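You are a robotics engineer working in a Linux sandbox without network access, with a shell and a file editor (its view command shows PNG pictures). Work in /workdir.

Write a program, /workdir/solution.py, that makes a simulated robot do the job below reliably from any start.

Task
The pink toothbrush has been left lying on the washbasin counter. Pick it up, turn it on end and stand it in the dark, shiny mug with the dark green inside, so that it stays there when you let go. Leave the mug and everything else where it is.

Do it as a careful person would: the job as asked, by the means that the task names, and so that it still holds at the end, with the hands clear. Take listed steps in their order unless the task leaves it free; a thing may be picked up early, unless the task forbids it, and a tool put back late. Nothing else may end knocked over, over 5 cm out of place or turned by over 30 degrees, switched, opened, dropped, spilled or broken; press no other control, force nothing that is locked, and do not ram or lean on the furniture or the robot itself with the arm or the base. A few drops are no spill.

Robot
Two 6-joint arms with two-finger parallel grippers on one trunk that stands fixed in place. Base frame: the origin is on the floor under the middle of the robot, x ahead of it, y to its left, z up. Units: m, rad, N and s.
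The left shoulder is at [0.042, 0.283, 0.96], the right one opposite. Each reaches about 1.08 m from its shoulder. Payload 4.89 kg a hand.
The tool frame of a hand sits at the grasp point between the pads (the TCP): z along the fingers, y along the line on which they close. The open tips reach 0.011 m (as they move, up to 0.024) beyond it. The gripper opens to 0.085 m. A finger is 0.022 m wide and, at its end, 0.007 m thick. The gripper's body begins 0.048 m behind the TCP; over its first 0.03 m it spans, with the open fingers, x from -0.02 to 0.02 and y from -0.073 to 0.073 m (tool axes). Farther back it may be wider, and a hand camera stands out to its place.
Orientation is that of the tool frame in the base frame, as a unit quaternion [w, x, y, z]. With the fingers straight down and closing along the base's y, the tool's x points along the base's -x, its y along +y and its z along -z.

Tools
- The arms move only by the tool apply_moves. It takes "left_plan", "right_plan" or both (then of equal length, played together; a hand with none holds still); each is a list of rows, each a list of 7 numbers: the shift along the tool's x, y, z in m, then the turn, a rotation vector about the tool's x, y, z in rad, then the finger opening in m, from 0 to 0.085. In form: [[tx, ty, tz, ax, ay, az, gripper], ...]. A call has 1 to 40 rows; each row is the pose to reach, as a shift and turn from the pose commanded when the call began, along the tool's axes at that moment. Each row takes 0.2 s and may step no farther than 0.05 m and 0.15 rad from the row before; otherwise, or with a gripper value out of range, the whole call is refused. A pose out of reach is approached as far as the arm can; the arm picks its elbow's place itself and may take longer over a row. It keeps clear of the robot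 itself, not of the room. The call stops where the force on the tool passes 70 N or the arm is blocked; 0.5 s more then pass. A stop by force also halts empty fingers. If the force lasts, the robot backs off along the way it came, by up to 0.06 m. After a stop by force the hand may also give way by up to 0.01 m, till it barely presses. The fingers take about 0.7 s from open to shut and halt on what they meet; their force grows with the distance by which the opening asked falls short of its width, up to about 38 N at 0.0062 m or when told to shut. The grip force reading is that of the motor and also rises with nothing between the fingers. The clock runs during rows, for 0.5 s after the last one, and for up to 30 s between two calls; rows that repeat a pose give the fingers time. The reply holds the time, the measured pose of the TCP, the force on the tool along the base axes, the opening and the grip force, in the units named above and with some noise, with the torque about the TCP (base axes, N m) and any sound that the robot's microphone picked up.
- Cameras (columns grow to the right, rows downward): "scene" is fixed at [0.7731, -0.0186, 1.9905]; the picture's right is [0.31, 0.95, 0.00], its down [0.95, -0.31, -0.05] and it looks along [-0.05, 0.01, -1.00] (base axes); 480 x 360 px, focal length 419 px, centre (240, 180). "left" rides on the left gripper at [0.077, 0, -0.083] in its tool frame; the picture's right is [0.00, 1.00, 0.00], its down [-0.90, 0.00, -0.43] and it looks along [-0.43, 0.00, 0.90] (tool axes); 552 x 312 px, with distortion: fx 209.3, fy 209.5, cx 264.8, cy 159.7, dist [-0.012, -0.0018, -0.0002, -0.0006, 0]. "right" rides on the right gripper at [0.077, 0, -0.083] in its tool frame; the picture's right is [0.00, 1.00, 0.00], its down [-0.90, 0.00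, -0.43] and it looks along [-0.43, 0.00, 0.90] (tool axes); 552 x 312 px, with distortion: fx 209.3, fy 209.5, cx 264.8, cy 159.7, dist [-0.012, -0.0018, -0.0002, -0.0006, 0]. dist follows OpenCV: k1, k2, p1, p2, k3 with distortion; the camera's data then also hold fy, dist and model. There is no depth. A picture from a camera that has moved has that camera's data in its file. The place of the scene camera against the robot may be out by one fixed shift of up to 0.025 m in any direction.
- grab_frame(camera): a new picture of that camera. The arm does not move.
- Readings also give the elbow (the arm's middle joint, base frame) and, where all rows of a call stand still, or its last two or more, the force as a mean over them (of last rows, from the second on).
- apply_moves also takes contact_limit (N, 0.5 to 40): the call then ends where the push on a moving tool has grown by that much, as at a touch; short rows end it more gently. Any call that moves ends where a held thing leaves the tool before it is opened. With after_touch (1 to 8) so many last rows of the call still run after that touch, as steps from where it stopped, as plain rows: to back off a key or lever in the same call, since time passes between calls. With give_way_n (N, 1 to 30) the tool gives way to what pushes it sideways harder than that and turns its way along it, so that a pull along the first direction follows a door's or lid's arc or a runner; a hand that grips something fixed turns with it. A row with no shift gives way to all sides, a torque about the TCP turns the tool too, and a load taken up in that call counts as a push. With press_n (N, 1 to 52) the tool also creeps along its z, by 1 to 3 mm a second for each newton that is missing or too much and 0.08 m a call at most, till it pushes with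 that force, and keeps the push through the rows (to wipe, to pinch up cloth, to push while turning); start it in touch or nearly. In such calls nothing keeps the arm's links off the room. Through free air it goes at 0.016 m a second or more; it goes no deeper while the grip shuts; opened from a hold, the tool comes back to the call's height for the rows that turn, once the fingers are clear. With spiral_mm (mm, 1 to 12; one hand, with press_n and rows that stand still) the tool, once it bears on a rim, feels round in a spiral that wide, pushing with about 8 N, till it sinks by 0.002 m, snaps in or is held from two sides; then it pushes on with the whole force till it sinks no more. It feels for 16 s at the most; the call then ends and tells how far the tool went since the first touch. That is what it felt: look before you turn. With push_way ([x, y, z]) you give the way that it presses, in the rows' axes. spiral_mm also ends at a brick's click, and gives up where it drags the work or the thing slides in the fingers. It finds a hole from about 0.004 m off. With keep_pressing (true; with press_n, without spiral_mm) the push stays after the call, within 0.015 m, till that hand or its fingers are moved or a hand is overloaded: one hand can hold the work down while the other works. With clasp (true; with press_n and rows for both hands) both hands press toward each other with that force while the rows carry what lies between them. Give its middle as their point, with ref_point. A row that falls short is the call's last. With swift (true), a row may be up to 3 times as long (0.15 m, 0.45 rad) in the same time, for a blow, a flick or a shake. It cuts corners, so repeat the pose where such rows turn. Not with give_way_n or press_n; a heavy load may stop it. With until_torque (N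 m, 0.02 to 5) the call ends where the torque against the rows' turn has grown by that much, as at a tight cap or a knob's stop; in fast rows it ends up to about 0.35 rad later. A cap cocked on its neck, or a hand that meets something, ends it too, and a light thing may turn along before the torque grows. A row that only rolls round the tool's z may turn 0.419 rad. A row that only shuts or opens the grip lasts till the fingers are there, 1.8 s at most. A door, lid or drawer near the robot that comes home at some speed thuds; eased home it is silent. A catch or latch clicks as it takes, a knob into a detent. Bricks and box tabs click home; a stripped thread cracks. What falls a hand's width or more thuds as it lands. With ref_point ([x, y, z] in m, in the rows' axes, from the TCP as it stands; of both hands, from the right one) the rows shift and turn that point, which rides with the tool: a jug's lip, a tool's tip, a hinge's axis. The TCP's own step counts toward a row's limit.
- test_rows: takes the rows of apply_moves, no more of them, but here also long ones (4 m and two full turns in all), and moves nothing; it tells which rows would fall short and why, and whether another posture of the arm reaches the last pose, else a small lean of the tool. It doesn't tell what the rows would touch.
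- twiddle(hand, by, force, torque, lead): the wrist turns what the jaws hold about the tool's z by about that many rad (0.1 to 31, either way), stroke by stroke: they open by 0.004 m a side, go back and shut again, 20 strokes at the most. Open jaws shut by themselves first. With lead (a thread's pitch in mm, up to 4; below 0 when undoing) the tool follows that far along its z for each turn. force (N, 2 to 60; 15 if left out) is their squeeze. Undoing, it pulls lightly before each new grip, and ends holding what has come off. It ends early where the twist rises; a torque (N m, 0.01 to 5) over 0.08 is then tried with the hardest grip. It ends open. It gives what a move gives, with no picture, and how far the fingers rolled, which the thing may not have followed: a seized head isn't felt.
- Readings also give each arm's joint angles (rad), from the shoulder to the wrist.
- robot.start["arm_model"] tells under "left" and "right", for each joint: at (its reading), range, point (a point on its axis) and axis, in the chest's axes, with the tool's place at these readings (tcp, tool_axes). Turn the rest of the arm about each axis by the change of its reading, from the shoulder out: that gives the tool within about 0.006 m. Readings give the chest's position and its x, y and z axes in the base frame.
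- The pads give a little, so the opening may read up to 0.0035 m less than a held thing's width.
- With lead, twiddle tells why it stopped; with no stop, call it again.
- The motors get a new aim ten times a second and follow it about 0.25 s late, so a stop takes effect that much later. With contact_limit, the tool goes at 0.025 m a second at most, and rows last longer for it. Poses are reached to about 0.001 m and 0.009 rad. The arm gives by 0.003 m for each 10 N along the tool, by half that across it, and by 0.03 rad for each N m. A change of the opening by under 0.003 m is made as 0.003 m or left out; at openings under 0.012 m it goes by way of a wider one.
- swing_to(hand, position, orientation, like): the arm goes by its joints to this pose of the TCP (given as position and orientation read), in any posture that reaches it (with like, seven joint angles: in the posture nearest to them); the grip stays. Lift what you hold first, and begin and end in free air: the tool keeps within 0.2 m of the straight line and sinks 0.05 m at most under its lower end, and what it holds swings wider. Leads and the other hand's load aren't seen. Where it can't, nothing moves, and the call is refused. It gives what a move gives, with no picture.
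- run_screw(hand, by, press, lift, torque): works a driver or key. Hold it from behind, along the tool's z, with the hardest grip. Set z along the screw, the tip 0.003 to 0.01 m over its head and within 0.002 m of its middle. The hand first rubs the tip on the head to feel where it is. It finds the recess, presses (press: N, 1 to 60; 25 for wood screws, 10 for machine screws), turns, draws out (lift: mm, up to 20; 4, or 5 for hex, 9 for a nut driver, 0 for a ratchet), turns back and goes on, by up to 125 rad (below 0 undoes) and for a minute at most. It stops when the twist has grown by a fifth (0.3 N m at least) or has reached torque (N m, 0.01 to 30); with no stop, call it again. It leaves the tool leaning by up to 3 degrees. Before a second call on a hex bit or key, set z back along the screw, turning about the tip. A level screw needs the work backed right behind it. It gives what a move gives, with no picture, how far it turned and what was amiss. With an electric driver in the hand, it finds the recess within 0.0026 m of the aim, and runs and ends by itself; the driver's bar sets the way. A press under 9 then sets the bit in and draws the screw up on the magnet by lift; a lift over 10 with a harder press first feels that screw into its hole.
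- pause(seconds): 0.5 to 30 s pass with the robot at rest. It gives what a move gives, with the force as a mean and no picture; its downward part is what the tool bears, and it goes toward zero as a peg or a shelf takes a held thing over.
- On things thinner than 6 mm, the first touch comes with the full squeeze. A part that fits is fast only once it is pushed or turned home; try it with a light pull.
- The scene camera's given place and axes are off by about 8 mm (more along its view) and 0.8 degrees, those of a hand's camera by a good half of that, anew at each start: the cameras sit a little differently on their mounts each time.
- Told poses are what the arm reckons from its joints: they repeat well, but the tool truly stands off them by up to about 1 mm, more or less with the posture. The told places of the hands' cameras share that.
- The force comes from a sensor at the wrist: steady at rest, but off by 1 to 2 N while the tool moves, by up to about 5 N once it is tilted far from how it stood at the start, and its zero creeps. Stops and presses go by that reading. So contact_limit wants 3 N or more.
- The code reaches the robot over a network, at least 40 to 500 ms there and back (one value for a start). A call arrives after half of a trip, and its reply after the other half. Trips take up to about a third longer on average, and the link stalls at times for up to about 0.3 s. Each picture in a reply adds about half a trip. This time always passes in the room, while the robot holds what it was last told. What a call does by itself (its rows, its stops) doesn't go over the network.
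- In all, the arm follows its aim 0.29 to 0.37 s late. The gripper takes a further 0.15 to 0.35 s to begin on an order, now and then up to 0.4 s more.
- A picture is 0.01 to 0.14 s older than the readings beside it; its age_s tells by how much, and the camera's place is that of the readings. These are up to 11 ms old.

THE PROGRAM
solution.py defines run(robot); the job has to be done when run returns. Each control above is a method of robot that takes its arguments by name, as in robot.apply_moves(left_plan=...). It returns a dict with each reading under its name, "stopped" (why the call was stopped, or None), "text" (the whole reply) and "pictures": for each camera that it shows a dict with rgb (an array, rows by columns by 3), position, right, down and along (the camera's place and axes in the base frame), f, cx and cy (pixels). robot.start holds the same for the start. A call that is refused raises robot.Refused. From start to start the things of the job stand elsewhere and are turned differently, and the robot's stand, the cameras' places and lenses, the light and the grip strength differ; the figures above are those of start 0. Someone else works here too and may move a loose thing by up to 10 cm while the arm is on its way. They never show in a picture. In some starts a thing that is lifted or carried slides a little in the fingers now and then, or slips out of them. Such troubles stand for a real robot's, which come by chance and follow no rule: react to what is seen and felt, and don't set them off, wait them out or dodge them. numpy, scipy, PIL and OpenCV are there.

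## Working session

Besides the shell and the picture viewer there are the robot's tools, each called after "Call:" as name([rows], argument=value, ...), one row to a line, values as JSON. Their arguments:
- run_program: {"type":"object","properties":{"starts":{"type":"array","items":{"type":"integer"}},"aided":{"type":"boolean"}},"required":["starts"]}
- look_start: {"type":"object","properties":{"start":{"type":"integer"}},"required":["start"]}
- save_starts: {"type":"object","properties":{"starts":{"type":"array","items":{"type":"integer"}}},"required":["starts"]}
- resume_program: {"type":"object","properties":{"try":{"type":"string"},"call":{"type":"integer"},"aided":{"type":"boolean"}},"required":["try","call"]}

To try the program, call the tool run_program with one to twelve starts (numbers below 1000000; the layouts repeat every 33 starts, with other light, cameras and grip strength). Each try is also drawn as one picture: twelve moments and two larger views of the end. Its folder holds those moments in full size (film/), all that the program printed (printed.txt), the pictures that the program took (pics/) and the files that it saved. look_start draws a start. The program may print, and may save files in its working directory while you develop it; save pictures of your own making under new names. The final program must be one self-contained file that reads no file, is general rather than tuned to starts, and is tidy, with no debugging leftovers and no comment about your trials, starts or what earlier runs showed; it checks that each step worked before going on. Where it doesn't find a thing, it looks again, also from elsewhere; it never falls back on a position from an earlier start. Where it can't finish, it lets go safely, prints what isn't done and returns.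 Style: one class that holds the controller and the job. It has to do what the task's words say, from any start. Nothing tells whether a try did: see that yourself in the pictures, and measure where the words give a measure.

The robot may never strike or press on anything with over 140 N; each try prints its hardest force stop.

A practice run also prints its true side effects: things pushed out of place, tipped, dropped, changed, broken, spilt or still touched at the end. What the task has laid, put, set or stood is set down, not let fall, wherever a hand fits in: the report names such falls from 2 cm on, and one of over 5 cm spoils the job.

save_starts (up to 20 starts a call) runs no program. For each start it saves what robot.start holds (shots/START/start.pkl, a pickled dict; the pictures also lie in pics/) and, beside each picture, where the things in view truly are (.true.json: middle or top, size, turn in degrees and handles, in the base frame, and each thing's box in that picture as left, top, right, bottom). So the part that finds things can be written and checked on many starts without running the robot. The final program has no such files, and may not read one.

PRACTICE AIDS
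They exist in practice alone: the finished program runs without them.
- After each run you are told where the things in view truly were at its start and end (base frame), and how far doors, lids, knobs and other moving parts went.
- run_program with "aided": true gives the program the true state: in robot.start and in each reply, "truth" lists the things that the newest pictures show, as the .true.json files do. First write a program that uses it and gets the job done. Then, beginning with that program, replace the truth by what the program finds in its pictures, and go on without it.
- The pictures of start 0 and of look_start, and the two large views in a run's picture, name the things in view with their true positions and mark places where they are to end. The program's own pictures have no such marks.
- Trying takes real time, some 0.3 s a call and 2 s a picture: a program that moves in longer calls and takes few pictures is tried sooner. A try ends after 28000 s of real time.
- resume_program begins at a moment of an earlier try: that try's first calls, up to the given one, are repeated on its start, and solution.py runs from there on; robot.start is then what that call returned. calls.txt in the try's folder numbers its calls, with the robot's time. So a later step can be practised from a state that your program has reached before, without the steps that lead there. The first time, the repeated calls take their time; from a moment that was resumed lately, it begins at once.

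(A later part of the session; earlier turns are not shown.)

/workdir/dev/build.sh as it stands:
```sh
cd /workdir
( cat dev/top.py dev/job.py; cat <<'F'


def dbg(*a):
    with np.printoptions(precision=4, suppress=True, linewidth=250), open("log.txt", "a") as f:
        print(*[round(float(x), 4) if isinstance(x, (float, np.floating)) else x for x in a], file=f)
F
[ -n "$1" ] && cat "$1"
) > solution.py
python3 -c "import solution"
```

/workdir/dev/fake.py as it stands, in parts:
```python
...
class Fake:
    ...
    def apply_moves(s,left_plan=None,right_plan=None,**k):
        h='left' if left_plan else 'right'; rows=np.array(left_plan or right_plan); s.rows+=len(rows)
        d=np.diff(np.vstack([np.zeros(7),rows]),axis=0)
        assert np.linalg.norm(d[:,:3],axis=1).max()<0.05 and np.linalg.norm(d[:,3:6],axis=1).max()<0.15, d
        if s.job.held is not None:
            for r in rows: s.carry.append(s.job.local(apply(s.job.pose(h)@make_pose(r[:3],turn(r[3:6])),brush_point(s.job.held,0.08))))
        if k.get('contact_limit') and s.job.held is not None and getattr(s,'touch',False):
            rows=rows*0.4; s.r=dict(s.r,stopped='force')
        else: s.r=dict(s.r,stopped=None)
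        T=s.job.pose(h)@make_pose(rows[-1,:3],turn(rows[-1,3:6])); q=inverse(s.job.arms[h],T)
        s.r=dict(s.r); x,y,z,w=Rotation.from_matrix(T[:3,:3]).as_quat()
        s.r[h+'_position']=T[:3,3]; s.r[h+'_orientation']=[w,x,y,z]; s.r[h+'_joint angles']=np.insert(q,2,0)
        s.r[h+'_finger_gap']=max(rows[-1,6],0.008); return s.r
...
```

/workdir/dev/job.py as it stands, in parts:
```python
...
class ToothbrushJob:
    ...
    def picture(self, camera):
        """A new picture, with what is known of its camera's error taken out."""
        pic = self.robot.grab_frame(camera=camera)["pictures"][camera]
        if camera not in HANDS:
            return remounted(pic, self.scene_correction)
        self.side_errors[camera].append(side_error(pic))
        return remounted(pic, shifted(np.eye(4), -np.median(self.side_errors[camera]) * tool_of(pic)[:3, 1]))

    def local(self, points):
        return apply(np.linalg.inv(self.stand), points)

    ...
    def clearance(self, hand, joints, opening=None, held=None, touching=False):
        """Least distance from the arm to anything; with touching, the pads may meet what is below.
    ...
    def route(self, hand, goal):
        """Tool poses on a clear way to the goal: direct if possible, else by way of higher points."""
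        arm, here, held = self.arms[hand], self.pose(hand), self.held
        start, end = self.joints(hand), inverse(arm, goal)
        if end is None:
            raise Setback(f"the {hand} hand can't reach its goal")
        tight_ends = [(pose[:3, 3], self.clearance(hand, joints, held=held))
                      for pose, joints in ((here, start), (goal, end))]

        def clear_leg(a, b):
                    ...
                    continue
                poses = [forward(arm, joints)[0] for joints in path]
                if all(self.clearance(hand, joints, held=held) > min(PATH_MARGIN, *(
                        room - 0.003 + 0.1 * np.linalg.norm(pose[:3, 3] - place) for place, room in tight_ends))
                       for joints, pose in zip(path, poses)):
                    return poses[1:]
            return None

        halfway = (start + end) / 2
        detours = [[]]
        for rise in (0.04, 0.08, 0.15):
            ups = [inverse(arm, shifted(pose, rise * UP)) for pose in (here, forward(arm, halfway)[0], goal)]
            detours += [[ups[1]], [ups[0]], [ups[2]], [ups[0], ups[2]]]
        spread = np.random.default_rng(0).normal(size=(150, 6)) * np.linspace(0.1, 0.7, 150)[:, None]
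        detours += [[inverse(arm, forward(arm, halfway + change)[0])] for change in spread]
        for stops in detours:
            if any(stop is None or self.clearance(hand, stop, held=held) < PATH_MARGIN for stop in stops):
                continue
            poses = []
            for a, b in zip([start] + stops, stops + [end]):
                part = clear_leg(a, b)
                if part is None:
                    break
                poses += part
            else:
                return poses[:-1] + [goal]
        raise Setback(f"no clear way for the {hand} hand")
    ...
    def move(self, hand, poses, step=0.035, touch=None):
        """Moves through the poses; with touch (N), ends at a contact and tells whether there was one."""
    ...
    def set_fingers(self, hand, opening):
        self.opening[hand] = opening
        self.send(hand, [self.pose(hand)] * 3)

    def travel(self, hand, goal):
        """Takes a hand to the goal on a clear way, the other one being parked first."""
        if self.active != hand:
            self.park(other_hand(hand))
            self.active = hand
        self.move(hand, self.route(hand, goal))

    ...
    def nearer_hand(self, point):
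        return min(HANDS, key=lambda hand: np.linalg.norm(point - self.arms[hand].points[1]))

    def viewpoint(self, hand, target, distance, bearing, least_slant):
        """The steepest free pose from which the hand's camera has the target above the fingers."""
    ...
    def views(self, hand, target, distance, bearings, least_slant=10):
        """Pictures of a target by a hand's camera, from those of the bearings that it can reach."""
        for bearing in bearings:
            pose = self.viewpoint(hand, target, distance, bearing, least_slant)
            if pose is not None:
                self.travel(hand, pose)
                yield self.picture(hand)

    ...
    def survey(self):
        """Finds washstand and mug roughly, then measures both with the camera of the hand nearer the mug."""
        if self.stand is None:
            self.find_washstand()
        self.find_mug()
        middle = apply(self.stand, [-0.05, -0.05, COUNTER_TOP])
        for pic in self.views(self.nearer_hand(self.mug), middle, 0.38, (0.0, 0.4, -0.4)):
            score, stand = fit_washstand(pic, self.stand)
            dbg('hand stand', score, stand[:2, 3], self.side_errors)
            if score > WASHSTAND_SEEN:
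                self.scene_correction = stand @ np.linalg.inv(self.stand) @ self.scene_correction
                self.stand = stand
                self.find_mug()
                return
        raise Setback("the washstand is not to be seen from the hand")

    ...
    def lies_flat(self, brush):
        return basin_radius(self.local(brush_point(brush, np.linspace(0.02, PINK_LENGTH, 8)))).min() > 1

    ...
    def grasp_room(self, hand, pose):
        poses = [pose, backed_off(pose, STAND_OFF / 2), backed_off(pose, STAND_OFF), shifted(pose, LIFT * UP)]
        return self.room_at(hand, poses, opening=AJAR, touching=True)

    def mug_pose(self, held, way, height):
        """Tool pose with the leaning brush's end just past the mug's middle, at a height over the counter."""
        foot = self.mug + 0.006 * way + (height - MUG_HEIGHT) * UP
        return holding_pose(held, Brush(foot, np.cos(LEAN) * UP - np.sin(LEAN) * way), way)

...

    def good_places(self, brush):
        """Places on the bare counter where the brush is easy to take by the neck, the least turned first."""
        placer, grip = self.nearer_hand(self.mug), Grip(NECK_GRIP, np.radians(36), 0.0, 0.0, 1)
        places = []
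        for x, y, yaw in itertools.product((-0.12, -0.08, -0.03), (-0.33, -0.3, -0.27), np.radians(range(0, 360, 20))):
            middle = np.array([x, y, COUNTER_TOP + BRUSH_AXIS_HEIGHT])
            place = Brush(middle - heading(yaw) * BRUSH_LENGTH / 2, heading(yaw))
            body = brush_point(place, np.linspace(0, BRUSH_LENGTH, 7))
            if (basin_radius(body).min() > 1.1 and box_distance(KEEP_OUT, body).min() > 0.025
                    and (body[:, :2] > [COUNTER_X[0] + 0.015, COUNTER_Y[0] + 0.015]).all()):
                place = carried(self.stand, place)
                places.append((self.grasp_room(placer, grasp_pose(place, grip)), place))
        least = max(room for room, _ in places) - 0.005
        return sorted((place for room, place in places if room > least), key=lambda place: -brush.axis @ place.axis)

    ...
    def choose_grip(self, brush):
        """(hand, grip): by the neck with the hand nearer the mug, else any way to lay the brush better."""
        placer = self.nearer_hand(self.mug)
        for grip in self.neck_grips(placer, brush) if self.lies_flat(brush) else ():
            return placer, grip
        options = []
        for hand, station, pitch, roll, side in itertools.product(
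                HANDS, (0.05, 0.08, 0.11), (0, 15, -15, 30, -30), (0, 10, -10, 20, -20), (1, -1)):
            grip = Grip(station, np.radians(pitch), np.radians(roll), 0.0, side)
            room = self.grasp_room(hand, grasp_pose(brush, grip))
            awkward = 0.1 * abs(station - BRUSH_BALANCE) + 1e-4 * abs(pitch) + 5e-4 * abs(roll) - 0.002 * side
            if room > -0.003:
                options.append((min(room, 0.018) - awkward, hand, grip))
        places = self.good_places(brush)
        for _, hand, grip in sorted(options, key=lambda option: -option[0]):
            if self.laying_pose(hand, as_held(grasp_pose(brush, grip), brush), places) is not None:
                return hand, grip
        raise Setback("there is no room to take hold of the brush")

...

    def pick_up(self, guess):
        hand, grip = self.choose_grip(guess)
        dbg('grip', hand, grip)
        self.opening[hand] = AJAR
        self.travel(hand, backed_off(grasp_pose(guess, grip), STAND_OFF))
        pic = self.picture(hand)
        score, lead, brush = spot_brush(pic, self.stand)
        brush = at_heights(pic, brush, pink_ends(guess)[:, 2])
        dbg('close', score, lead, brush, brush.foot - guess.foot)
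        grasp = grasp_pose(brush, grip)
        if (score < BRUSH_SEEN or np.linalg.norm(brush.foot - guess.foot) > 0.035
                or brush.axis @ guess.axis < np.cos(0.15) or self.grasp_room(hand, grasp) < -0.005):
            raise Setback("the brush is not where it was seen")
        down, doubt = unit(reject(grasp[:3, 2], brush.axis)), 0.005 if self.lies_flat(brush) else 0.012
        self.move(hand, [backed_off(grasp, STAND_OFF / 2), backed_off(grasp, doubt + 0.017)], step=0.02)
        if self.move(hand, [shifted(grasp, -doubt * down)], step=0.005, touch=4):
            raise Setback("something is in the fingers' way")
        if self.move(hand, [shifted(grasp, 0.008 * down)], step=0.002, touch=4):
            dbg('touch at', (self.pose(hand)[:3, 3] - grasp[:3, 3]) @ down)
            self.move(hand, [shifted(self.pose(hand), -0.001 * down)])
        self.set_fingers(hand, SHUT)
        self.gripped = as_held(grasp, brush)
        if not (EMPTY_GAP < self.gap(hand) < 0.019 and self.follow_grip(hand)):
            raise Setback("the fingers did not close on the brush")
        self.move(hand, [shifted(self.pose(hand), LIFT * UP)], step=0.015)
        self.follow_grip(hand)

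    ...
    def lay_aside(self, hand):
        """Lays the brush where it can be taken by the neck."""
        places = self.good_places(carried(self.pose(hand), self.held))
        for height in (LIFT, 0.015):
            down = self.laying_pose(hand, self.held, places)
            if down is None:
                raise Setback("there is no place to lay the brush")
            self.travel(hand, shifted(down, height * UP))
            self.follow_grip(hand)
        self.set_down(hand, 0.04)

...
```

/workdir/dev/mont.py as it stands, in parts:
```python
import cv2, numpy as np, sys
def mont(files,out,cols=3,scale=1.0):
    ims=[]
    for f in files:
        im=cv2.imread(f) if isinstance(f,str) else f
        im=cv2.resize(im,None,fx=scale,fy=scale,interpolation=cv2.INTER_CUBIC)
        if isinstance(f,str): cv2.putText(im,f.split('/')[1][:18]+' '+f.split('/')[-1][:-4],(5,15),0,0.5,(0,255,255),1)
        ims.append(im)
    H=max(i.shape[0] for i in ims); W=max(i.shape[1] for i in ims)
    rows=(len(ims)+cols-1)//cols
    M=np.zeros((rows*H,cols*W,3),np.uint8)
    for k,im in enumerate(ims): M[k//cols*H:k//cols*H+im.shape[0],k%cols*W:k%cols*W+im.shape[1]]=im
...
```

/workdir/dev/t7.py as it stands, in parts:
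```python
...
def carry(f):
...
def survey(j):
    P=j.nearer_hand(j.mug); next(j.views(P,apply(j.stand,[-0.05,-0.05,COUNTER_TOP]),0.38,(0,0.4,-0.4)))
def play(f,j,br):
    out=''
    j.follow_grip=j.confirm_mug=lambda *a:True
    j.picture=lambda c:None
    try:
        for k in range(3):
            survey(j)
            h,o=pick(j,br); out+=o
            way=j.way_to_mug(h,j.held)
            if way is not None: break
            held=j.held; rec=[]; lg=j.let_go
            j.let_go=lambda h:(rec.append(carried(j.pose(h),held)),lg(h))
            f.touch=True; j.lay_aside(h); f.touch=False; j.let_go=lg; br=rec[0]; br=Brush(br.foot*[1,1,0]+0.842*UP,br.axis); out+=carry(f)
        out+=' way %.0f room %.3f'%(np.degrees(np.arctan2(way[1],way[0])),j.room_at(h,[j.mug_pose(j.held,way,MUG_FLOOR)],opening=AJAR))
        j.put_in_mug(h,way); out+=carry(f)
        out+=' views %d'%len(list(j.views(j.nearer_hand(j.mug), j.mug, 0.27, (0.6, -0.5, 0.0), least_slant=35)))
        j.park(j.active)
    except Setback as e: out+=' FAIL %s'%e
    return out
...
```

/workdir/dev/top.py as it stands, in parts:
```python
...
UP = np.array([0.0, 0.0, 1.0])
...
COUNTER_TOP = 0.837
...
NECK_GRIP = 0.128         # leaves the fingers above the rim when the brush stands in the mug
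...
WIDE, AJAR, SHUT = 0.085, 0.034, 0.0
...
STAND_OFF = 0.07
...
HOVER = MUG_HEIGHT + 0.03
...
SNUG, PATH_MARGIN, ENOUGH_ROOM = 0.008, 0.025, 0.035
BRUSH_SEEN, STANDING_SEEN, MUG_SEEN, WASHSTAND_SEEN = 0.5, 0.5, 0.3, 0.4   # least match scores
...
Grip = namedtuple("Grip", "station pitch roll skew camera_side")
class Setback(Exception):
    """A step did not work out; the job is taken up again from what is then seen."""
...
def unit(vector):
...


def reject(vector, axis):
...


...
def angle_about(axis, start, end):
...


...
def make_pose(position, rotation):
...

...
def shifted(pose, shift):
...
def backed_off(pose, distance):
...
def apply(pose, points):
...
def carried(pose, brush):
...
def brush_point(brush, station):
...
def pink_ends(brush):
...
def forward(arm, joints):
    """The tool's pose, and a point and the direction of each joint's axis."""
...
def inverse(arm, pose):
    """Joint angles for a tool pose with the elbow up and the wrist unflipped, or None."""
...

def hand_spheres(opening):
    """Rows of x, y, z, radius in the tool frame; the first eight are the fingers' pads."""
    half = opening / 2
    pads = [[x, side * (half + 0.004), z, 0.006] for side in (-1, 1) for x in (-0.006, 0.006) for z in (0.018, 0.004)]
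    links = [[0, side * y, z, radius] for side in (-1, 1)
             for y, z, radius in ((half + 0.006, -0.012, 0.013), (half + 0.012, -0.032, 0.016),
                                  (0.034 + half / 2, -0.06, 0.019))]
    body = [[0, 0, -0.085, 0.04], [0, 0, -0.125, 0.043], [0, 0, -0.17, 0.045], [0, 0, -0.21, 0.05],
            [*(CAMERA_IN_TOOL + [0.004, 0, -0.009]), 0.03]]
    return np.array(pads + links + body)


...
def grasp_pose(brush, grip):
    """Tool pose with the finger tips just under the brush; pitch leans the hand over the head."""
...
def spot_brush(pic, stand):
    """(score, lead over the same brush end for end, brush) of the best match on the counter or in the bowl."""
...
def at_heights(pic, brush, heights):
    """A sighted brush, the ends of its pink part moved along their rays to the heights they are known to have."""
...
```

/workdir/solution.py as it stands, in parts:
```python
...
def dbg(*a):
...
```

```bash
cd /workdir && grep "^close" runs/00[5-8]*/log.txt | awk '$3<0.11{print $1,$2,$3}'; grep "^brush" runs/00[5-8]*/log.txt | awk '$3<0.11{print $1,$2,$3}'; for r in 005_start9 006_start3 006_start10 006_start14; do echo $r; ls runs/$r/pics | grep png | tr '\n' ' '; echo; done
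```

```text
runs/006_start1/log.txt:close 0.8584 0.0224
runs/006_start12/log.txt:close 0.9588 0.0997
runs/006_start4/log.txt:close 0.9923 0.0266
runs/006_start4/log.txt:close 1.0428 0.1023
runs/008_start14/log.txt:close 1.0399 0.0761
runs/006_start11/log.txt:brush 0.2097 0.0712
runs/006_start3/log.txt:brush 0.6476 0.0061
runs/006_start4/log.txt:brush 0.628 0.0227
runs/006_start4/log.txt:brush 0.9939 0.0254
runs/006_start5/log.txt:brush 0.9931 0.0148
runs/006_start7/log.txt:brush 0.8465 0.0704
005_start9
000_left.png 000_right.png 000_scene.png 001_scene.png 005_left.png 006_scene.png 007_left.png 010_left.png 015_left.png 017_left.png 019_left.png 023_left.png 024_scene.png 026_left.png 028_left.png 031_left.png 035_left.png 036_scene.png 039_left.png 042_left.png 045_left.png 046_scene.png 
006_start3
000_left.png 000_right.png 000_scene.png 001_scene.png 005_left.png 006_scene.png 007_left.png 009_left.png 017_left.png 019_left.png 022_left.png 024_left.png 029_scene.png 030_left.png 032_left.png 040_left.png 042_left.png 048_scene.png 049_left.png 056_right.png 
006_start10
000_left.png 000_right.png 000_scene.png 001_scene.png 005_left.png 006_scene.png 007_left.png 010_left.png 018_left.png 020_left.png 023_left.png 025_left.png 030_scene.png 031_left.png 033_left.png 042_left.png 048_scene.png 049_left.png 051_left.png 059_left.png 061_left.png 066_left.png 068_left.png 070_left.png 074_left.png 078_left.png 081_left.png 084_left.png 086_left.png 087_scene.png 
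006_start14
000_left.png 000_right.png 000_scene.png 001_scene.png 005_left.png 006_scene.png 007_left.png 010_left.png 018_left.png 020_left.png 024_left.png 027_left.png 028_left.png 032_left.png 036_left.png 039_left.png 042_left.png 044_left.png 047_left.png 048_scene.png 
```

```bash
cd /workdir && for r in 006_start1 006_start4 006_start5; do echo $r; ls runs/$r/pics | grep png | tr '\n' ' '; echo; grep -v '^send' runs/$r/log.txt | grep -n 'close\|brush\|SETB' | cut -c1-150; done
```

```text
006_start1
000_left.png 000_right.png 000_scene.png 001_scene.png 005_left.png 006_scene.png 007_left.png 010_left.png 018_left.png 020_left.png 023_left.png 025_left.png 030_scene.png 031_left.png 033_left.png 041_left.png 043_left.png 048_left.png 050_left.png 052_left.png 056_left.png 060_left.png 063_left.png 066_left.png 069_left.png 070_scene.png 
5:brush 0.9486 0.209 Brush(foot=array([ 0.475 , -0.2497,  0.8069]), axis=array([ 0.8167, -0.5771,  0.    ]))
7:close 0.8584 0.0224 Brush(foot=array([ 0.4716, -0.2176,  0.8256]), axis=array([ 0.8382, -0.5454,  0.    ]))
14:brush 1.1661 0.2978 Brush(foot=array([ 0.5484, -0.3282,  0.8403]), axis=array([0.5869, 0.8097, 0.    ]))
16:close 1.0979 0.1418 Brush(foot=array([ 0.5453, -0.3331,  0.8372]), axis=array([0.5814, 0.8136, 0.    ]))
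006_start4
000_left.png 000_right.png 000_scene.png 001_scene.png 005_left.png 006_scene.png 007_left.png 010_left.png 022_scene.png 023_left.png 030_right.png 035_scene.png 036_right.png 043_left.png 051_left.png 053_left.png 056_left.png 059_left.png 064_scene.png 065_left.png 067_left.png 075_left.png 077_left.png 081_left.png 084_left.png 085_left.png 088_left.png 092_left.png 096_left.png 098_left.png 100_left.png 101_scene.png 
5:brush 1.1551 0.1846 Brush(foot=array([ 0.471 , -0.2363,  0.8408]), axis=array([ 0.7744, -0.6327,  0.    ]))
7:close 1.181 0.3101 Brush(foot=array([ 0.4699, -0.2394,  0.8507]), axis=array([ 0.784 , -0.6207,  0.    ]))
9:SETBACK the fingers did not close on the brush
11:brush 0.628 0.0227 Brush(foot=array([ 0.6602, -0.2874,  0.8287]), axis=array([-0.761 ,  0.6488,  0.    ]))
13:close 0.9923 0.0266 Brush(foot=array([ 0.5645, -0.2113,  0.8414]), axis=array([ 0.7561, -0.6545,  0.    ]))
14:SETBACK the brush is not where it was seen
16:brush 0.9939 0.0254 Brush(foot=array([ 0.564 , -0.2117,  0.8415]), axis=array([ 0.7588, -0.6514,  0.    ]))
18:close 1.1797 0.2122 Brush(foot=array([ 0.5653, -0.2157,  0.8526]), axis=array([ 0.7516, -0.6596,  0.    ]))
26:brush 1.1381 0.2733 Brush(foot=array([ 0.5174, -0.3045,  0.8466]), axis=array([0.5847, 0.8113, 0.    ]))
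28:close 1.0428 0.1023 Brush(foot=array([ 0.5158, -0.3052,  0.8414]), axis=array([0.5936, 0.8048, 0.    ]))
006_start5
000_left.png 000_right.png 000_scene.png 001_scene.png 005_left.png 006_scene.png 007_left.png 011_left.png 019_left.png 021_left.png 025_left.png 028_left.png 029_left.png 032_left.png 036_left.png 040_left.png 043_left.png 045_left.png 046_scene.png 
5:brush 0.9931 0.0148 Brush(foot=array([ 0.6657, -0.3395,  0.8497]), axis=array([-0.8452,  0.5345,  0.    ]))
7:close 1.1504 0.1901 Brush(foot=array([ 0.6675, -0.3393,  0.8487]), axis=array([-0.8471,  0.5315,  0.    ]))
```

```bash
cd /workdir && python3 dev/mont.py /tmp/m.png 2 1.3 runs/006_start1/pics/007_left.png runs/006_start1/pics/010_left.png runs/006_start4/pics/030_right.png runs/006_start4/pics/067_left.png runs/006_start5/pics/007_left.png runs/008_start14/pics/024_left.png
```

```text
(no output)
```

View /tmp/m.png

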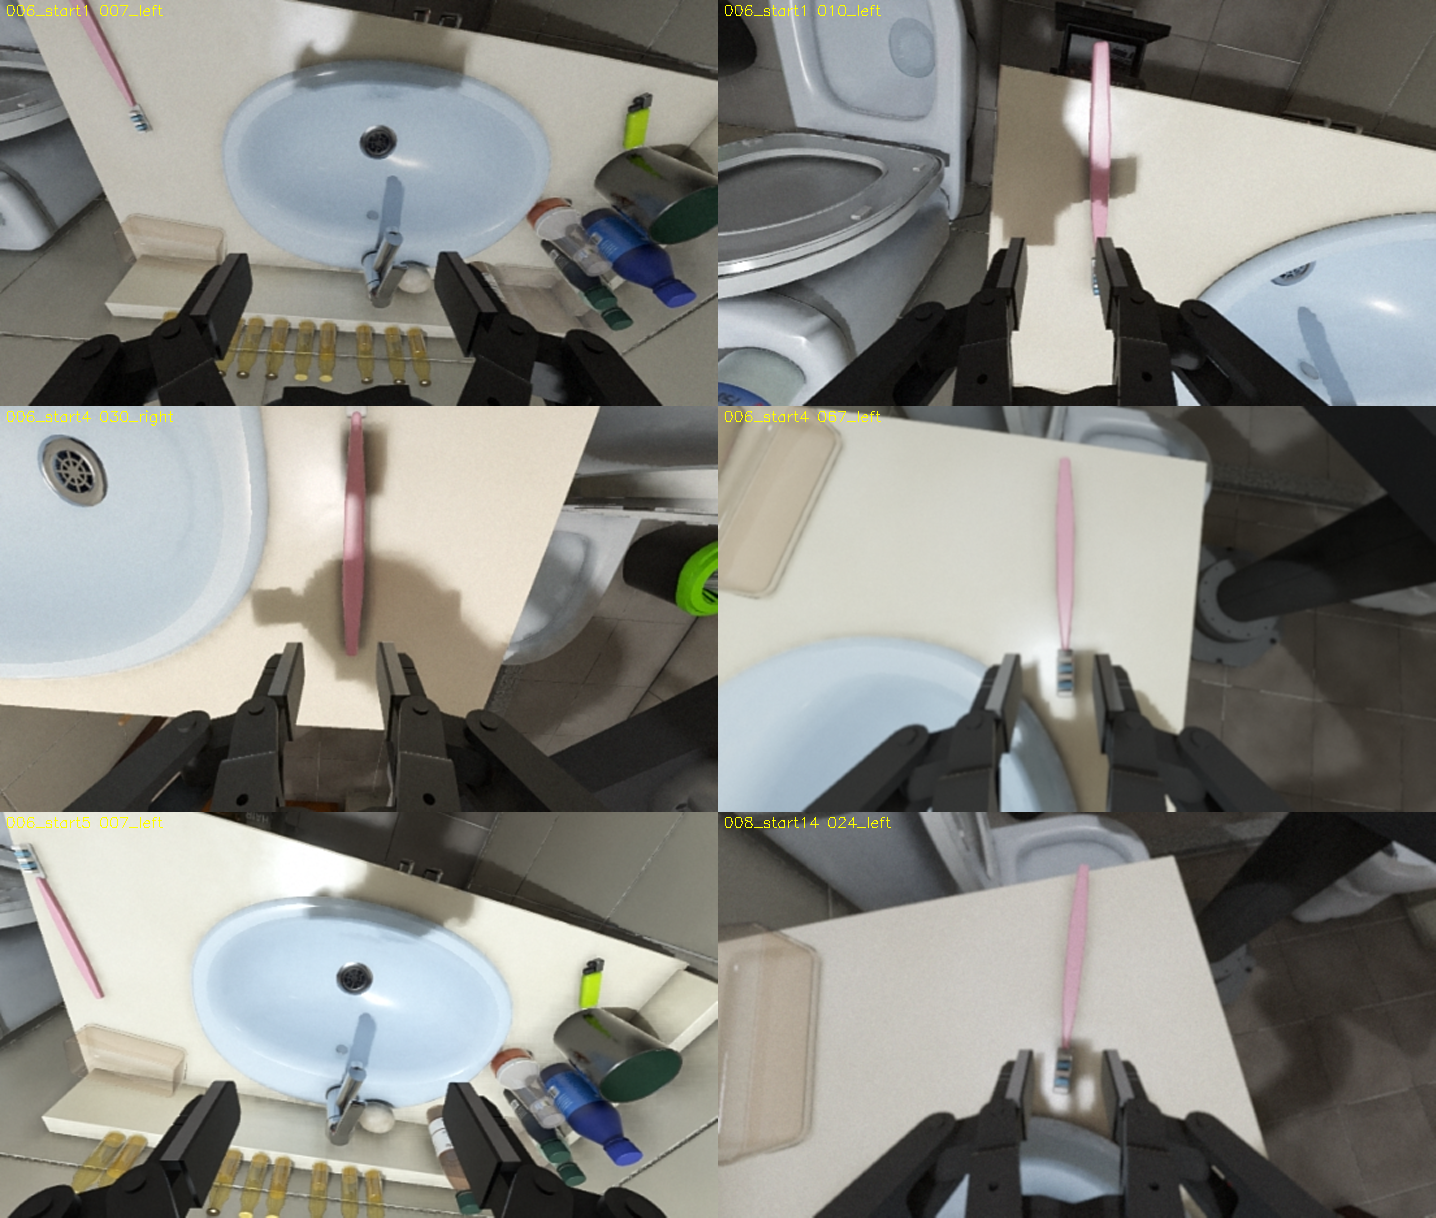

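```bash
cd /workdir && python3 - <<'E'
t=open('dev/job.py').read()
def rep(a,b):
    global t
    assert t.count(a)==1,(t.count(a),a)
    t=t.replace(a,b)
rep('''        halfway = (start + end) / 2
        detours = [[]]
        for rise in (0.04, 0.08, 0.15):
            ups = [inverse(arm, shifted(pose, rise * UP)) for pose in (here, forward(arm, halfway)[0], goal)]
            detours += [[ups[1]], [ups[0]], [ups[2]], [ups[0], ups[2]]]
        spread = np.random.default_rng(0).normal(size=(150, 6)) * np.linspace(0.1, 0.7, 150)[:, None]
        detours += [[inverse(arm, forward(arm, halfway + change)[0])] for change in spread]
        for stops in detours:
            if any(stop is None or self.clearance(hand, stop, held=held) < PATH_MARGIN for stop in stops):
                continue
''','''        for stops in itertools.chain([[]], detours(arm, start, end)):
            if any(self.clearance(hand, stop, held=held) < PATH_MARGIN for stop in stops):
                continue
''')
rep('''direct if possible, else by way of higher points."""''','''direct if possible, else by the shortest detour."""''')
rep('''        middle = apply(self.stand, [-0.05, -0.05, COUNTER_TOP])
        for pic in self.views(self.nearer_hand(self.mug), middle, 0.38, (0.0, 0.4, -0.4)):
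''','''        hand, middle = self.nearer_hand(self.mug), apply(self.stand, [-0.07, 0, COUNTER_TOP])
        square = angle_about(UP, middle - self.arms[hand].points[0], self.stand[:3, 0])
        for pic in self.views(hand, middle, 0.45, (square, 0.0, 0.4, -0.4)):
''')
rep('''    def pick_up(self, guess):
        hand, grip = self.choose_grip(guess)
        dbg('grip', hand, grip)
        self.opening[hand] = AJAR
        self.travel(hand, backed_off(grasp_pose(guess, grip), STAND_OFF))
        pic = self.picture(hand)
        score, lead, brush = spot_brush(pic, self.stand)
        brush = at_heights(pic, brush, pink_ends(guess)[:, 2])
        dbg('close', score, lead, brush, brush.foot - guess.foot)
        grasp = grasp_pose(brush, grip)
        if (score < BRUSH_SEEN or np.linalg.norm(brush.foot - guess.foot) > 0.035
                or brush.axis @ guess.axis < np.cos(0.15) or self.grasp_room(hand, grasp) < -0.005):
            raise Setback("the brush is not where it was seen")
        down,''','''    def aim(self, guess):
        """(hand, grasp, brush), once a hand stands over the brush and sees it where it was expected."""
        for _ in range(4):
            hand, grip = self.choose_grip(guess)
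            dbg('grip', hand, grip)
            self.opening[hand] = AJAR
            self.travel(hand, backed_off(grasp_pose(guess, grip), STAND_OFF))
            pic = self.picture(hand)
            score, lead, brush = spot_brush(pic, self.stand)
            brush = at_heights(pic, brush, pink_ends(guess)[:, 2])
            miss = np.linalg.norm(pink_ends(brush) - pink_ends(guess), axis=1).max()
            dbg('close', score, lead, miss, brush)
            if score < BRUSH_SEEN or (miss > 0.04 and not (self.lies_flat(guess) and self.lies_flat(brush))):
                break
            if miss < 0.014 and self.grasp_room(hand, grasp_pose(brush, grip)) > -0.005:
                return hand, grasp_pose(brush, grip), brush
            guess = brush
        raise Setback("the brush is not where it was seen")

    def pick_up(self, guess):
        hand, grasp, brush = self.aim(guess)
        down,''')
rep('''    def good_places(self, brush):
        """Places on the bare counter where the brush is easy to take by the neck, the least turned first."""
        placer, grip = self.nearer_hand(self.mug), Grip(NECK_GRIP, np.radians(36), 0.0, 0.0, 1)
        places = []
''','''    def good_places(self):
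        """Places on the bare counter where the brush is easy to take by the neck, the handiest first."""
        placer, grip = self.nearer_hand(self.mug), Grip(NECK_GRIP, np.radians(36), 0.0, 0.0, 1)
        ahead = unit(reject(self.mug - self.arms[placer].points[1], UP))
        places = []
''')
rep('''        return sorted((place for room, place in places if room > least), key=lambda place: -brush.axis @ place.axis)''',
'''        return sorted((place for room, place in places if room > least), key=lambda place: ahead @ place.axis)''')
rep("        places = self.good_places(brush)\n","        places = self.good_places()\n")
rep("        places = self.good_places(carried(self.pose(hand), self.held))\n","        places = self.good_places()\n")
open('dev/job.py','w').write(t)
t=open('dev/top.py').read()
rep('''def hand_spheres(opening):''','''def detours(arm, start, end):
    """Lists of postures by way of which an arm might go from one posture to another, the shortest first."""
    halfway = (start + end) / 2
    ways = []
    for rise in (0.04, 0.08, 0.12, 0.18):
        raised = [shifted(forward(arm, joints)[0], rise * UP) for joints in (start, halfway, end)]
        ways += [raised[:1], raised[1:2], raised[2:], raised[::2]]
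    spread = np.random.default_rng(0).normal(size=(300, 6)) * np.linspace(0.1, 0.7, 300)[:, None]
    for number, change in enumerate(spread):
        pose = forward(arm, halfway + change)[0]
        ways.append([pose if number % 2 else make_pose(ways[number // 2 % 12][0][:3, 3], pose[:3, :3])])
    ways = [[inverse(arm, pose) for pose in way] for way in ways]

    def length(way):
        postures = np.array([start, *way, end])
        places = np.array([forward(arm, joints)[0][:3, 3] for joints in postures])
        return (np.linalg.norm(np.diff(places, axis=0), axis=1).sum()
                + 0.1 * np.linalg.norm(np.diff(postures, axis=0), axis=1).sum())

    yield from sorted((way for way in ways if all(joints is not None for joints in way)), key=length)


def hand_spheres(opening):''')
open('dev/top.py','w').write(t)
t=open('dev/t7.py').read()
rep("    P=j.nearer_hand(j.mug); next(j.views(P,apply(j.stand,[-0.05,-0.05,COUNTER_TOP]),0.38,(0,0.4,-0.4)))",
"    P=j.nearer_hand(j.mug); m=apply(j.stand,[-0.07,0,COUNTER_TOP]); sq=angle_about(UP,m-j.arms[P].points[0],j.stand[:3,0]); assert j.viewpoint(P,m,0.45,sq,10) is not None; next(j.views(P,m,0.45,(sq,0,0.4,-0.4)))")
rep("        out+=' views %d'","        f.top=0; vs=j.views(j.nearer_hand(j.mug), j.mug, 0.27, (0.6, -0.5, 0.0), least_slant=35); next(vs); out+=' chk top %.2f'%f.top\n        out+=' views %d'")
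rep("Pool(4)","Pool(2)")
open('dev/t7.py','w').write(t)
t=open('dev/fake.py').read()
rep("        if s.job.held is not None:\n","        s.top=max(getattr(s,'top',0),apply(s.job.pose(h),rows[:,:3])[:,2].max())\n        if s.job.held is not None:\n")
open('dev/fake.py','w').write(t)
E
bash dev/build.sh; OMP_NUM_THREADS=1 python3 dev/t7.py | sed 's/ side 1//g; s/room /r/g'
```

```text
0  | left st 0.080 p0 r0 s0 r0.024 [n 43 top 0.035 xmin -0.153 ymin -0.340] | left st 0.128 p35 r0 s0 r0.024 way -5 r0.011 [n 87 top 0.211 xmin -0.125 ymin -0.322] chk top 1.08 views 2 rows 284 2.2s
1  | left st 0.080 p0 r0 s0 r0.024 [n 52 top 0.035 xmin -0.159 ymin -0.342] | left st 0.128 p35 r0 s0 r0.024 way -6 r0.011 [n 85 top 0.210 xmin -0.124 ymin -0.322] chk top 1.12 views 2 rows 286 1.6s
2  | left st 0.080 p0 r0 s0 r0.024 [n 51 top 0.035 xmin -0.111 ymin -0.353] | left st 0.128 p35 r0 s0 r0.024 way -3 r0.011 [n 86 top 0.209 xmin -0.111 ymin -0.322] chk top 1.08 views 3 rows 303 1.9s
3  | left st 0.080 p0 r0 s0 r0.024 [n 43 top 0.035 xmin -0.111 ymin -0.322] | left st 0.128 p35 r0 s0 r0.024 way -3 r0.011 [n 87 top 0.209 xmin -0.111 ymin -0.322] chk top 1.08 views 3 rows 296 2.0s
4  | left st 0.080 p0 r0 s0 r0.024 [n 51 top 0.035 xmin -0.111 ymin -0.360] | left st 0.128 p35 r0 s0 r0.024 way -5 r0.011 [n 87 top 0.237 xmin -0.121 ymin -0.322] chk top 1.13 views 2 rows 298 2.1s
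5  | left st 0.128 p35 r0 s6 r0.024 way -3 r0.011 [n 89 top 0.209 xmin -0.095 ymin -0.367] chk top 1.08 views 3 rows 208 1.1s
6  | left st 0.128 p30 r0 s0 r0.020 way -3 r0.010 [n 76 top 0.208 xmin -0.147 ymin -0.332] chk top 1.08 views 3 rows 195 1.5s
7  | left st 0.080 p0 r0 s0 r0.024 [n 38 top 0.035 xmin -0.128 ymin -0.341] | left st 0.128 p35 r0 s0 r0.024 way -2 r0.011 [n 86 top 0.209 xmin -0.111 ymin -0.322] chk top 1.08 views 3 rows 292 2.1s
8  | right st 0.110 p0 r-10 s0 r0.011 [n 44 top 0.075 xmin -0.069 ymin -0.337] | left st 0.128 p35 r0 s0 r0.024 way -9 r0.011 [n 85 top 0.210 xmin -0.173 ymin -0.326] chk top 1.10 views 3 rows 358 1.7s
9  | left st 0.128 p35 r0 s0 r0.024 way -3 r0.011 [n 80 top 0.214 xmin -0.147 ymin -0.263] chk top 1.10 views 3 rows 203 1.2s
10  | left st 0.080 p0 r0 s0 r0.024 [n 46 top 0.036 xmin -0.111 ymin -0.360] | left st 0.128 p35 r0 s0 r0.024 way -2 r0.011 [n 86 top 0.209 xmin -0.111 ymin -0.322] chk top 1.08 views 3 rows 298 2.0s
11  | right st 0.128 p30 r0 s0 r0.021 way -27 r0.010 [n 79 top 0.207 xmin -0.133 ymin -0.366] chk top 1.10 views 3 rows 216 1.5s
12  | left st 0.080 p0 r0 s0 r0.024 [n 48 top 0.035 xmin -0.151 ymin -0.322] | left st 0.128 p35 r0 s0 r0.024 way -1 r0.011 [n 86 top 0.207 xmin -0.111 ymin -0.322] chk top 1.09 views 3 rows 311 2.7s
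13  | left st 0.080 p0 r0 s0 r0.022 [n 45 top 0.077 xmin -0.111 ymin -0.366] | left st 0.128 p35 r0 s0 r0.024 way -3 r0.011 [n 86 top 0.209 xmin -0.111 ymin -0.322] chk top 1.08 views 3 rows 299 2.2s
14  | left st 0.128 p35 r0 s0 r0.024 way -2 r0.011 [n 75 top 0.209 xmin -0.140 ymin -0.347] chk top 1.08 views 3 rows 183 1.4s
15  | left st 0.080 p0 r0 s0 r0.024 [n 41 top 0.035 xmin -0.175 ymin -0.322] | left st 0.128 p35 r0 s0 r0.024 way 2 r0.011 [n 88 top 0.210 xmin -0.194 ymin -0.322] chk top 1.08 views 3 rows 296 2.4s
16  | left st 0.128 p35 r0 s-6 r0.018 way 3 r0.011 [n 82 top 0.207 xmin -0.184 ymin -0.242] chk top 1.10 views 3 rows 208 0.8s
17  | left st 0.080 p0 r0 s0 r0.024 [n 49 top 0.035 xmin -0.111 ymin -0.322] | left st 0.128 p35 r0 s0 r0.024 way -2 r0.011 [n 86 top 0.209 xmin -0.111 ymin -0.322] chk top 1.08 views 3 rows 300 2.1s
18  | left st 0.080 p0 r0 s0 r0.024 [n 57 top 0.035 xmin -0.159 ymin -0.366] | left st 0.128 p35 r0 s0 r0.024 way -2 r0.011 [n 87 top 0.209 xmin -0.111 ymin -0.322] chk top 1.08 views 3 rows 310 2.1s
19  | left st 0.128 p35 r0 s-6 r0.012 way -3 r0.011 [n 84 top 0.214 xmin -0.129 ymin -0.346] chk top 1.34 views 3 rows 220 1.8s
20  | left st 0.128 p35 r0 s0 r0.024 way -2 r0.011 [n 85 top 0.209 xmin -0.152 ymin -0.344] chk top 1.08 views 3 rows 200 1.4s
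21  | left st 0.128 p30 r0 s6 r0.025 way -7 r0.010 [n 77 top 0.211 xmin -0.160 ymin -0.326] chk top 1.23 views 2 rows 176 1.4s
22  | right st 0.080 p0 r0 s0 r0.024 [n 31 top 0.035 xmin -0.069 ymin -0.363] | left st 0.128 p35 r0 s0 r0.024 way -6 r0.011 [n 88 top 0.238 xmin -0.092 ymin -0.326] chk top 1.12 views 2 rows 339 1.5s
23  | left st 0.128 p35 r0 s0 r0.024 way -3 r0.011 [n 79 top 0.209 xmin -0.095 ymin -0.338] chk top 1.08 views 3 rows 195 1.3s
24  | left st 0.128 p35 r0 s0 r0.024 way -5 r0.011 [n 80 top 0.237 xmin -0.098 ymin -0.318] chk top 1.13 views 3 rows 198 1.2s
25  | left st 0.128 p35 r0 s0 r0.024 way -5 r0.011 [n 82 top 0.209 xmin -0.140 ymin -0.290] chk top 1.13 views 3 rows 210 1.0s
26  | left st 0.080 p0 r0 s0 r0.024 [n 44 top 0.035 xmin -0.111 ymin -0.348] | left st 0.128 p35 r0 s0 r0.024 way -3 r0.011 [n 87 top 0.209 xmin -0.111 ymin -0.322] chk top 1.08 views 3 rows 296 2.1s
27  | left st 0.128 p35 r0 s6 r0.024 way -5 r0.011 [n 88 top 0.208 xmin -0.101 ymin -0.260] chk top 1.22 views 2 rows 199 1.1s
28  | left st 0.128 p35 r0 s0 r0.024 way -7 r0.011 [n 78 top 0.211 xmin -0.182 ymin -0.299] chk top 1.10 views 3 rows 198 1.1s
29  | left st 0.080 p0 r0 s0 r0.024 [n 49 top 0.035 xmin -0.133 ymin -0.334] | left st 0.128 p35 r0 s0 r0.024 way -5 r0.011 [n 87 top 0.209 xmin -0.111 ymin -0.322] chk top 1.13 views 2 rows 293 2.1s
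30  | left st 0.128 p35 r0 s0 r0.024 way -5 r0.011 [n 84 top 0.215 xmin -0.121 ymin -0.340] chk top 1.13 views 2 rows 196 1.4s
31  | left st 0.080 p0 r0 s0 r0.024 [n 47 top 0.035 xmin -0.153 ymin -0.327] | left st 0.128 p35 r0 s0 r0.024 way -6 r0.011 [n 88 top 0.216 xmin -0.127 ymin -0.322] chk top 1.12 views 2 rows 285 2.1s
32  | right st 0.080 p0 r0 s0 r0.024 [n 30 top 0.035 xmin -0.069 ymin -0.336] | left st 0.128 p35 r0 s0 r0.024 way -5 r0.011 [n 89 top 0.209 xmin -0.104 ymin -0.326] chk top 1.13 views 2 rows 351 1.7s
```

```bash
cd /workdir && cat > dev/hook_drop.py <<'E'


class Dropper(ToothbrushJob):
    """Development only: lets the brush go once, part way through the carry."""
    dropped = False

    def put_in_mug(self, hand, way):
        if self.dropped:
            return super().put_in_mug(hand, way)
        self.dropped = True
        rng = np.random.default_rng(int(self.robot.start["pictures"]["scene"]["rgb"].sum()))
        hover = self.mug_pose(self.held, way, HOVER)
        over = shifted(hover, apply(self.stand, [-0.04, -0.06, COUNTER_TOP + 0.045]) - apply(hover, self.held.foot))
        share = rng.uniform(0.3, 1.8)
        if share > 1:
            self.travel(hand, over)
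        path = self.route(hand, over if share < 1 else hover)
        self.move(hand, path[:max(1, int(len(path) * (share % 1)))])
        dbg('DROP', share, self.local(apply(self.pose(hand), brush_point(self.held, 0.08))))
        self.set_fingers(hand, 0.03)
        self.set_fingers(hand, SHUT)


def run(robot):
    Dropper(robot).run()
E
bash dev/build.sh dev/hook_drop.py
```

```text
(no output)
```

Call:
run_program(starts=[5,9,16,11,25,21])

```text
start 5: the program ran to its end; ended at 251 s after 123 calls; force stops 0; side effects: none; picture: runs/009_start5/film.png
truly, at the start (base frame, m): toothbrush middle [0.591, -0.291, 0.844], turned 148.0 degrees; tooth mug middle [1.079, 0.238, 0.887], turned 135.0 degrees; bath cleaner bottle cap middle [0.527, -0.607, 1.058], turned -150.0 degrees; tile cleaner trigger middle [0.533, -0.666, 1.059], turned to -0.0 degrees (shut 0.0, open 22.0); hair oil vial middle [0.826, -0.42, 0.976], turned 135.0 degrees; bath cleaner bottle middle [0.527, -0.607, 0.946], turned -150.0 degrees
truly, at the end (base frame, m): toothbrush middle [1.056, 0.241, 0.917], turned 176.0 degrees; tooth mug middle [1.079, 0.238, 0.887], turned 135.0 degrees; bleach bottle cap middle [0.406, -0.742, 1.113], turned -165.0 degrees; bath cleaner bottle cap middle [0.527, -0.607, 1.058], turned -150.0 degrees; bleach bottle middle [0.406, -0.742, 0.974], turned -165.0 degrees; tile cleaner spray middle [0.513, -0.686, 0.97], turned -135.0 degrees; bath cleaner bottle middle [0.527, -0.607, 0.946], turned -150.0 degrees
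truly, parts that move: tile cleaner trigger turns from 0 (shut) to 22 (open) degrees: -0 at the start, -0 to -0 on the way, -0 at the end; basin tap turns from 0 (shut) to 28 (open) degrees: -0 at the start, -0 to -0 on the way, -0 at the end; vanity top drawer slides from 0 (shut) to 160 (open) mm: 0 at the start, 0 to 0 on the way, 0 at the end; full flush button slides from 0 (shut) to 8 (open) mm: -0 at the start, -0 to -0 on the way, -0 at the end; half flush button slides from 0 (shut) to 8 (open) mm: -0 at the start, -0 to -0 on the way, -0 at the end
Setback: the brush has slipped out of the fingers.
Setback: the brush has slipped out of the fingers.
The toothbrush stands in the mug.

start 9: the program ran to its end; ended at 220 s after 133 calls; force stops 0; side effects: none; picture: runs/009_start9/film.png
truly, at the start (base frame, m): toothbrush middle [0.535, -0.139, 0.844], turned 64.0 degrees; tooth mug middle [1.008, 0.238, 0.887], turned 135.0 degrees
truly, at the end (base frame, m): toothbrush middle [0.985, 0.245, 0.92], turned -5.0 degrees; tooth mug middle [1.008, 0.238, 0.887], turned 135.0 degrees; bleach bottle cap middle [0.335, -0.742, 1.113], turned -165.0 degrees; bath cleaner bottle cap middle [0.456, -0.607, 1.058], turned -150.0 degrees; tile cleaner trigger middle [0.463, -0.666, 1.059], turned to -0.0 degrees (shut 0.0, open 22.0); bleach bottle middle [0.335, -0.742, 0.974], turned -165.0 degrees; tile cleaner spray middle [0.443, -0.686, 0.97], turned -135.0 degrees; bath cleaner bottle middle [0.456, -0.607, 0.946], turned -150.0 degrees
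truly, parts that move: full flush button slides from 0 (shut) to 8 (open) mm: -0 at the start, -0 to -0 on the way, -0 at the end; basin tap turns from 0 (shut) to 28 (open) degrees: -0 at the start, -0 to -0 on the way, -0 at the end; vanity top drawer slides from 0 (shut) to 160 (open) mm: 0 at the start, 0 to 0 on the way, 0 at the end; third hair clip jaw turns from 0 (shut) to 45 (open) degrees: -0 at the start, -0 to -0 on the way, -0 at the end; half flush button slides from 0 (shut) to 8 (open) mm: -0 at the start, -0 to -0 on the way, -0 at the end; tile cleaner trigger turns from 0 (shut) to 22 (open) degrees: -0 at the start, -0 to -0 on the way, -0 at the end
Setback: the brush has slipped out of the fingers.
Setback: the brush has slipped out of the fingers.
Setback: the brush has slipped out of the fingers.
The toothbrush stands in the mug.

start 16: the program ran to its end; ended at 256 s after 142 calls; force stops 0; side effects: none; picture: runs/009_start16/film.png
truly, at the start (base frame, m): toothbrush middle [0.59, -0.098, 0.844], turned 138.0 degrees; tooth mug middle [0.984, 0.336, 0.887], turned 45.0 degrees
truly, at the end (base frame, m): toothbrush middle [0.965, 0.332, 0.919], turned -174.0 degrees; tooth mug middle [0.984, 0.336, 0.887], turned 45.0 degrees; bleach bottle cap middle [0.371, -0.707, 1.113], turned -165.0 degrees; bath cleaner bottle cap middle [0.491, -0.572, 1.058], turned -150.0 degrees; tile cleaner trigger middle [0.498, -0.631, 1.059], turned to -0.0 degrees (shut 0.0, open 22.0); bleach bottle middle [0.371, -0.707, 0.974], turned -165.0 degrees; tile cleaner spray middle [0.478, -0.651, 0.97], turned -135.0 degrees; bath cleaner bottle middle [0.491, -0.572, 0.946], turned -150.0 degrees
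truly, parts that move: tile cleaner trigger turns from 0 (shut) to 22 (open) degrees: -0 at the start, -0 to -0 on the way, -0 at the end; half flush button slides from 0 (shut) to 8 (open) mm: -0 at the start, -0 to -0 on the way, -0 at the end; basin tap turns from 0 (shut) to 28 (open) degrees: -0 at the start, -0 to -0 on the way, -0 at the end; vanity top drawer slides from 0 (shut) to 160 (open) mm: 0 at the start, 0 to 0 on the way, 0 at the end; full flush button slides from 0 (shut) to 8 (open) mm: -0 at the start, -0 to -0 on the way, -0 at the end
Setback: the brush has slipped out of the fingers.
The toothbrush stands in the mug.

start 11: the program ran to its end; ended at 178 s after 103 calls; force stops 0; side effects: none; picture: runs/009_start11/film.png
truly, at the start (base frame, m): toothbrush middle [0.274, -0.494, 0.844], turned 65.0 degrees; tooth mug middle [0.981, -0.545, 0.887], turned 90.0 degrees; bath cleaner bottle cap middle [-0.007, -0.752, 1.058], turned 165.0 degrees; bath cleaner bottle middle [-0.007, -0.752, 0.946], turned 165.0 degrees; hair oil vial middle [0.337, -0.831, 0.976], turned 90.0 degrees; hair oil vial middle [0.367, -0.831, 0.976], turned 60.0 degrees; tile cleaner spray middle [-0.072, -0.798, 0.97], turned -180.0 degrees; hair oil vial middle [0.434, -0.831, 0.976], turned 30.0 degrees; toothbrush dish middle [0.32, -0.758, 0.859], turned 174.0 degrees
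truly, at the end (base frame, m): toothbrush middle [0.963, -0.537, 0.919], turned 154.0 degrees; tooth mug middle [0.981, -0.545, 0.887], turned 90.0 degrees
truly, parts that move: basin tap turns from 0 (shut) to 28 (open) degrees: -0 at the start, -0 to -0 on the way, -0 at the end; vanity top drawer slides from 0 (shut) to 160 (open) mm: 0 at the start, 0 to 0 on the way, 0 at the end; second hair clip jaw turns from 0 (shut) to 45 (open) degrees: -0 at the start, -0 to -0 on the way, -0 at the end; third hair clip jaw turns from 0 (shut) to 45 (open) degrees: -0 at the start, -0 to -0 on the way, -0 at the end; hair clip jaw turns from 0 (shut) to 45 (open) degrees: -0 at the start, -0 to -0 on the way, -0 at the end; full flush button slides from 0 (shut) to 8 (open) mm: -0 at the start, -0 to -0 on the way, -0 at the end
Setback: the fingers did not close on the brush.
Setback: the brush has slipped out of the fingers.
The toothbrush stands in the mug.

start 25: the program ran to its end; ended at 172 s after 91 calls; force stops 0; side effects: none; picture: runs/009_start25/film.png
truly, at the start (base frame, m): toothbrush middle [0.552, -0.197, 0.844], turned 114.0 degrees; tooth mug middle [1.044, 0.202, 0.887], turned 135.0 degrees
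truly, at the end (base frame, m): toothbrush middle [1.019, 0.217, 0.919], turned -6.0 degrees; tooth mug middle [1.044, 0.202, 0.887], turned 135.0 degrees; bleach bottle cap middle [0.371, -0.778, 1.113], turned -165.0 degrees; bath cleaner bottle cap middle [0.491, -0.643, 1.058], turned -150.0 degrees; tile cleaner trigger middle [0.498, -0.701, 1.059], turned to -0.0 degrees (shut 0.0, open 22.0); bleach bottle middle [0.371, -0.778, 0.974], turned -165.0 degrees; bath cleaner bottle middle [0.491, -0.643, 0.946], turned -150.0 degrees; tile cleaner spray middle [0.478, -0.721, 0.97], turned -135.0 degrees
truly, parts that move: basin tap turns from 0 (shut) to 28 (open) degrees: -0 at the start, -0 to -0 on the way, -0 at the end; vanity top drawer slides from 0 (shut) to 160 (open) mm: 0 at the start, 0 to 0 on the way, 0 at the end; third hair clip jaw turns from 0 (shut) to 45 (open) degrees: -0 at the start, -0 to -0 on the way, -0 at the end; second hair clip jaw turns from 0 (shut) to 45 (open) degrees: -0 at the start, -0 to -0 on the way, -0 at the end; full flush button slides from 0 (shut) to 8 (open) mm: -0 at the start, -0 to -0 on the way, -0 at the end; hair clip jaw turns from 0 (shut) to 45 (open) degrees: -0 at the start, -0 to -0 on the way, -0 at the end; tile cleaner trigger turns from 0 (shut) to 22 (open) degrees: -0 at the start, -0 to -0 on the way, -0 at the end
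Setback: the brush has slipped out of the fingers.
The toothbrush stands in the mug.

start 21: the program ran to its end; ended at 267 s after 140 calls; force stops 0; side effects: none; picture: runs/009_start21/film.png
truly, at the start (base frame, m): toothbrush middle [0.56, -0.242, 0.844], turned 21.0 degrees; tooth mug middle [1.079, 0.167, 0.887], turned 135.0 degrees
truly, at the end (base frame, m): toothbrush middle [1.055, 0.173, 0.915], turned -179.0 degrees; tooth mug middle [1.079, 0.167, 0.887], turned 135.0 degrees; bleach bottle cap middle [0.406, -0.813, 1.113], turned -165.0 degrees; bath cleaner bottle cap middle [0.527, -0.678, 1.058], turned -150.0 degrees; tile cleaner trigger middle [0.533, -0.737, 1.059], turned to -0.0 degrees (shut 0.0, open 22.0); bleach bottle middle [0.406, -0.813, 0.974], turned -165.0 degrees; bath cleaner bottle middle [0.527, -0.678, 0.946], turned -150.0 degrees; tile cleaner spray middle [0.513, -0.757, 0.97], turned -135.0 degrees
truly, parts that move: tile cleaner trigger turns from 0 (shut) to 22 (open) degrees: -0 at the start, -0 to -0 on the way, -0 at the end; basin tap turns from 0 (shut) to 28 (open) degrees: -0 at the start, -0 to -0 on the way, -0 at the end; vanity top drawer slides from 0 (shut) to 160 (open) mm: 0 at the start, 0 to 0 on the way, 0 at the end; third hair clip jaw turns from 0 (shut) to 45 (open) degrees: -0 at the start, -0 to -0 on the way, -0 at the end; full flush button slides from 0 (shut) to 8 (open) mm: -0 at the start, -0 to -0 on the way, -0 at the end; half flush button slides from 0 (shut) to 8 (open) mm: -0 at the start, -0 to -0 on the way, -0 at the end
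Setback: the brush has slipped out of the fingers.
Setback: something is in the fingers' way.
The toothbrush stands in the mug.
```

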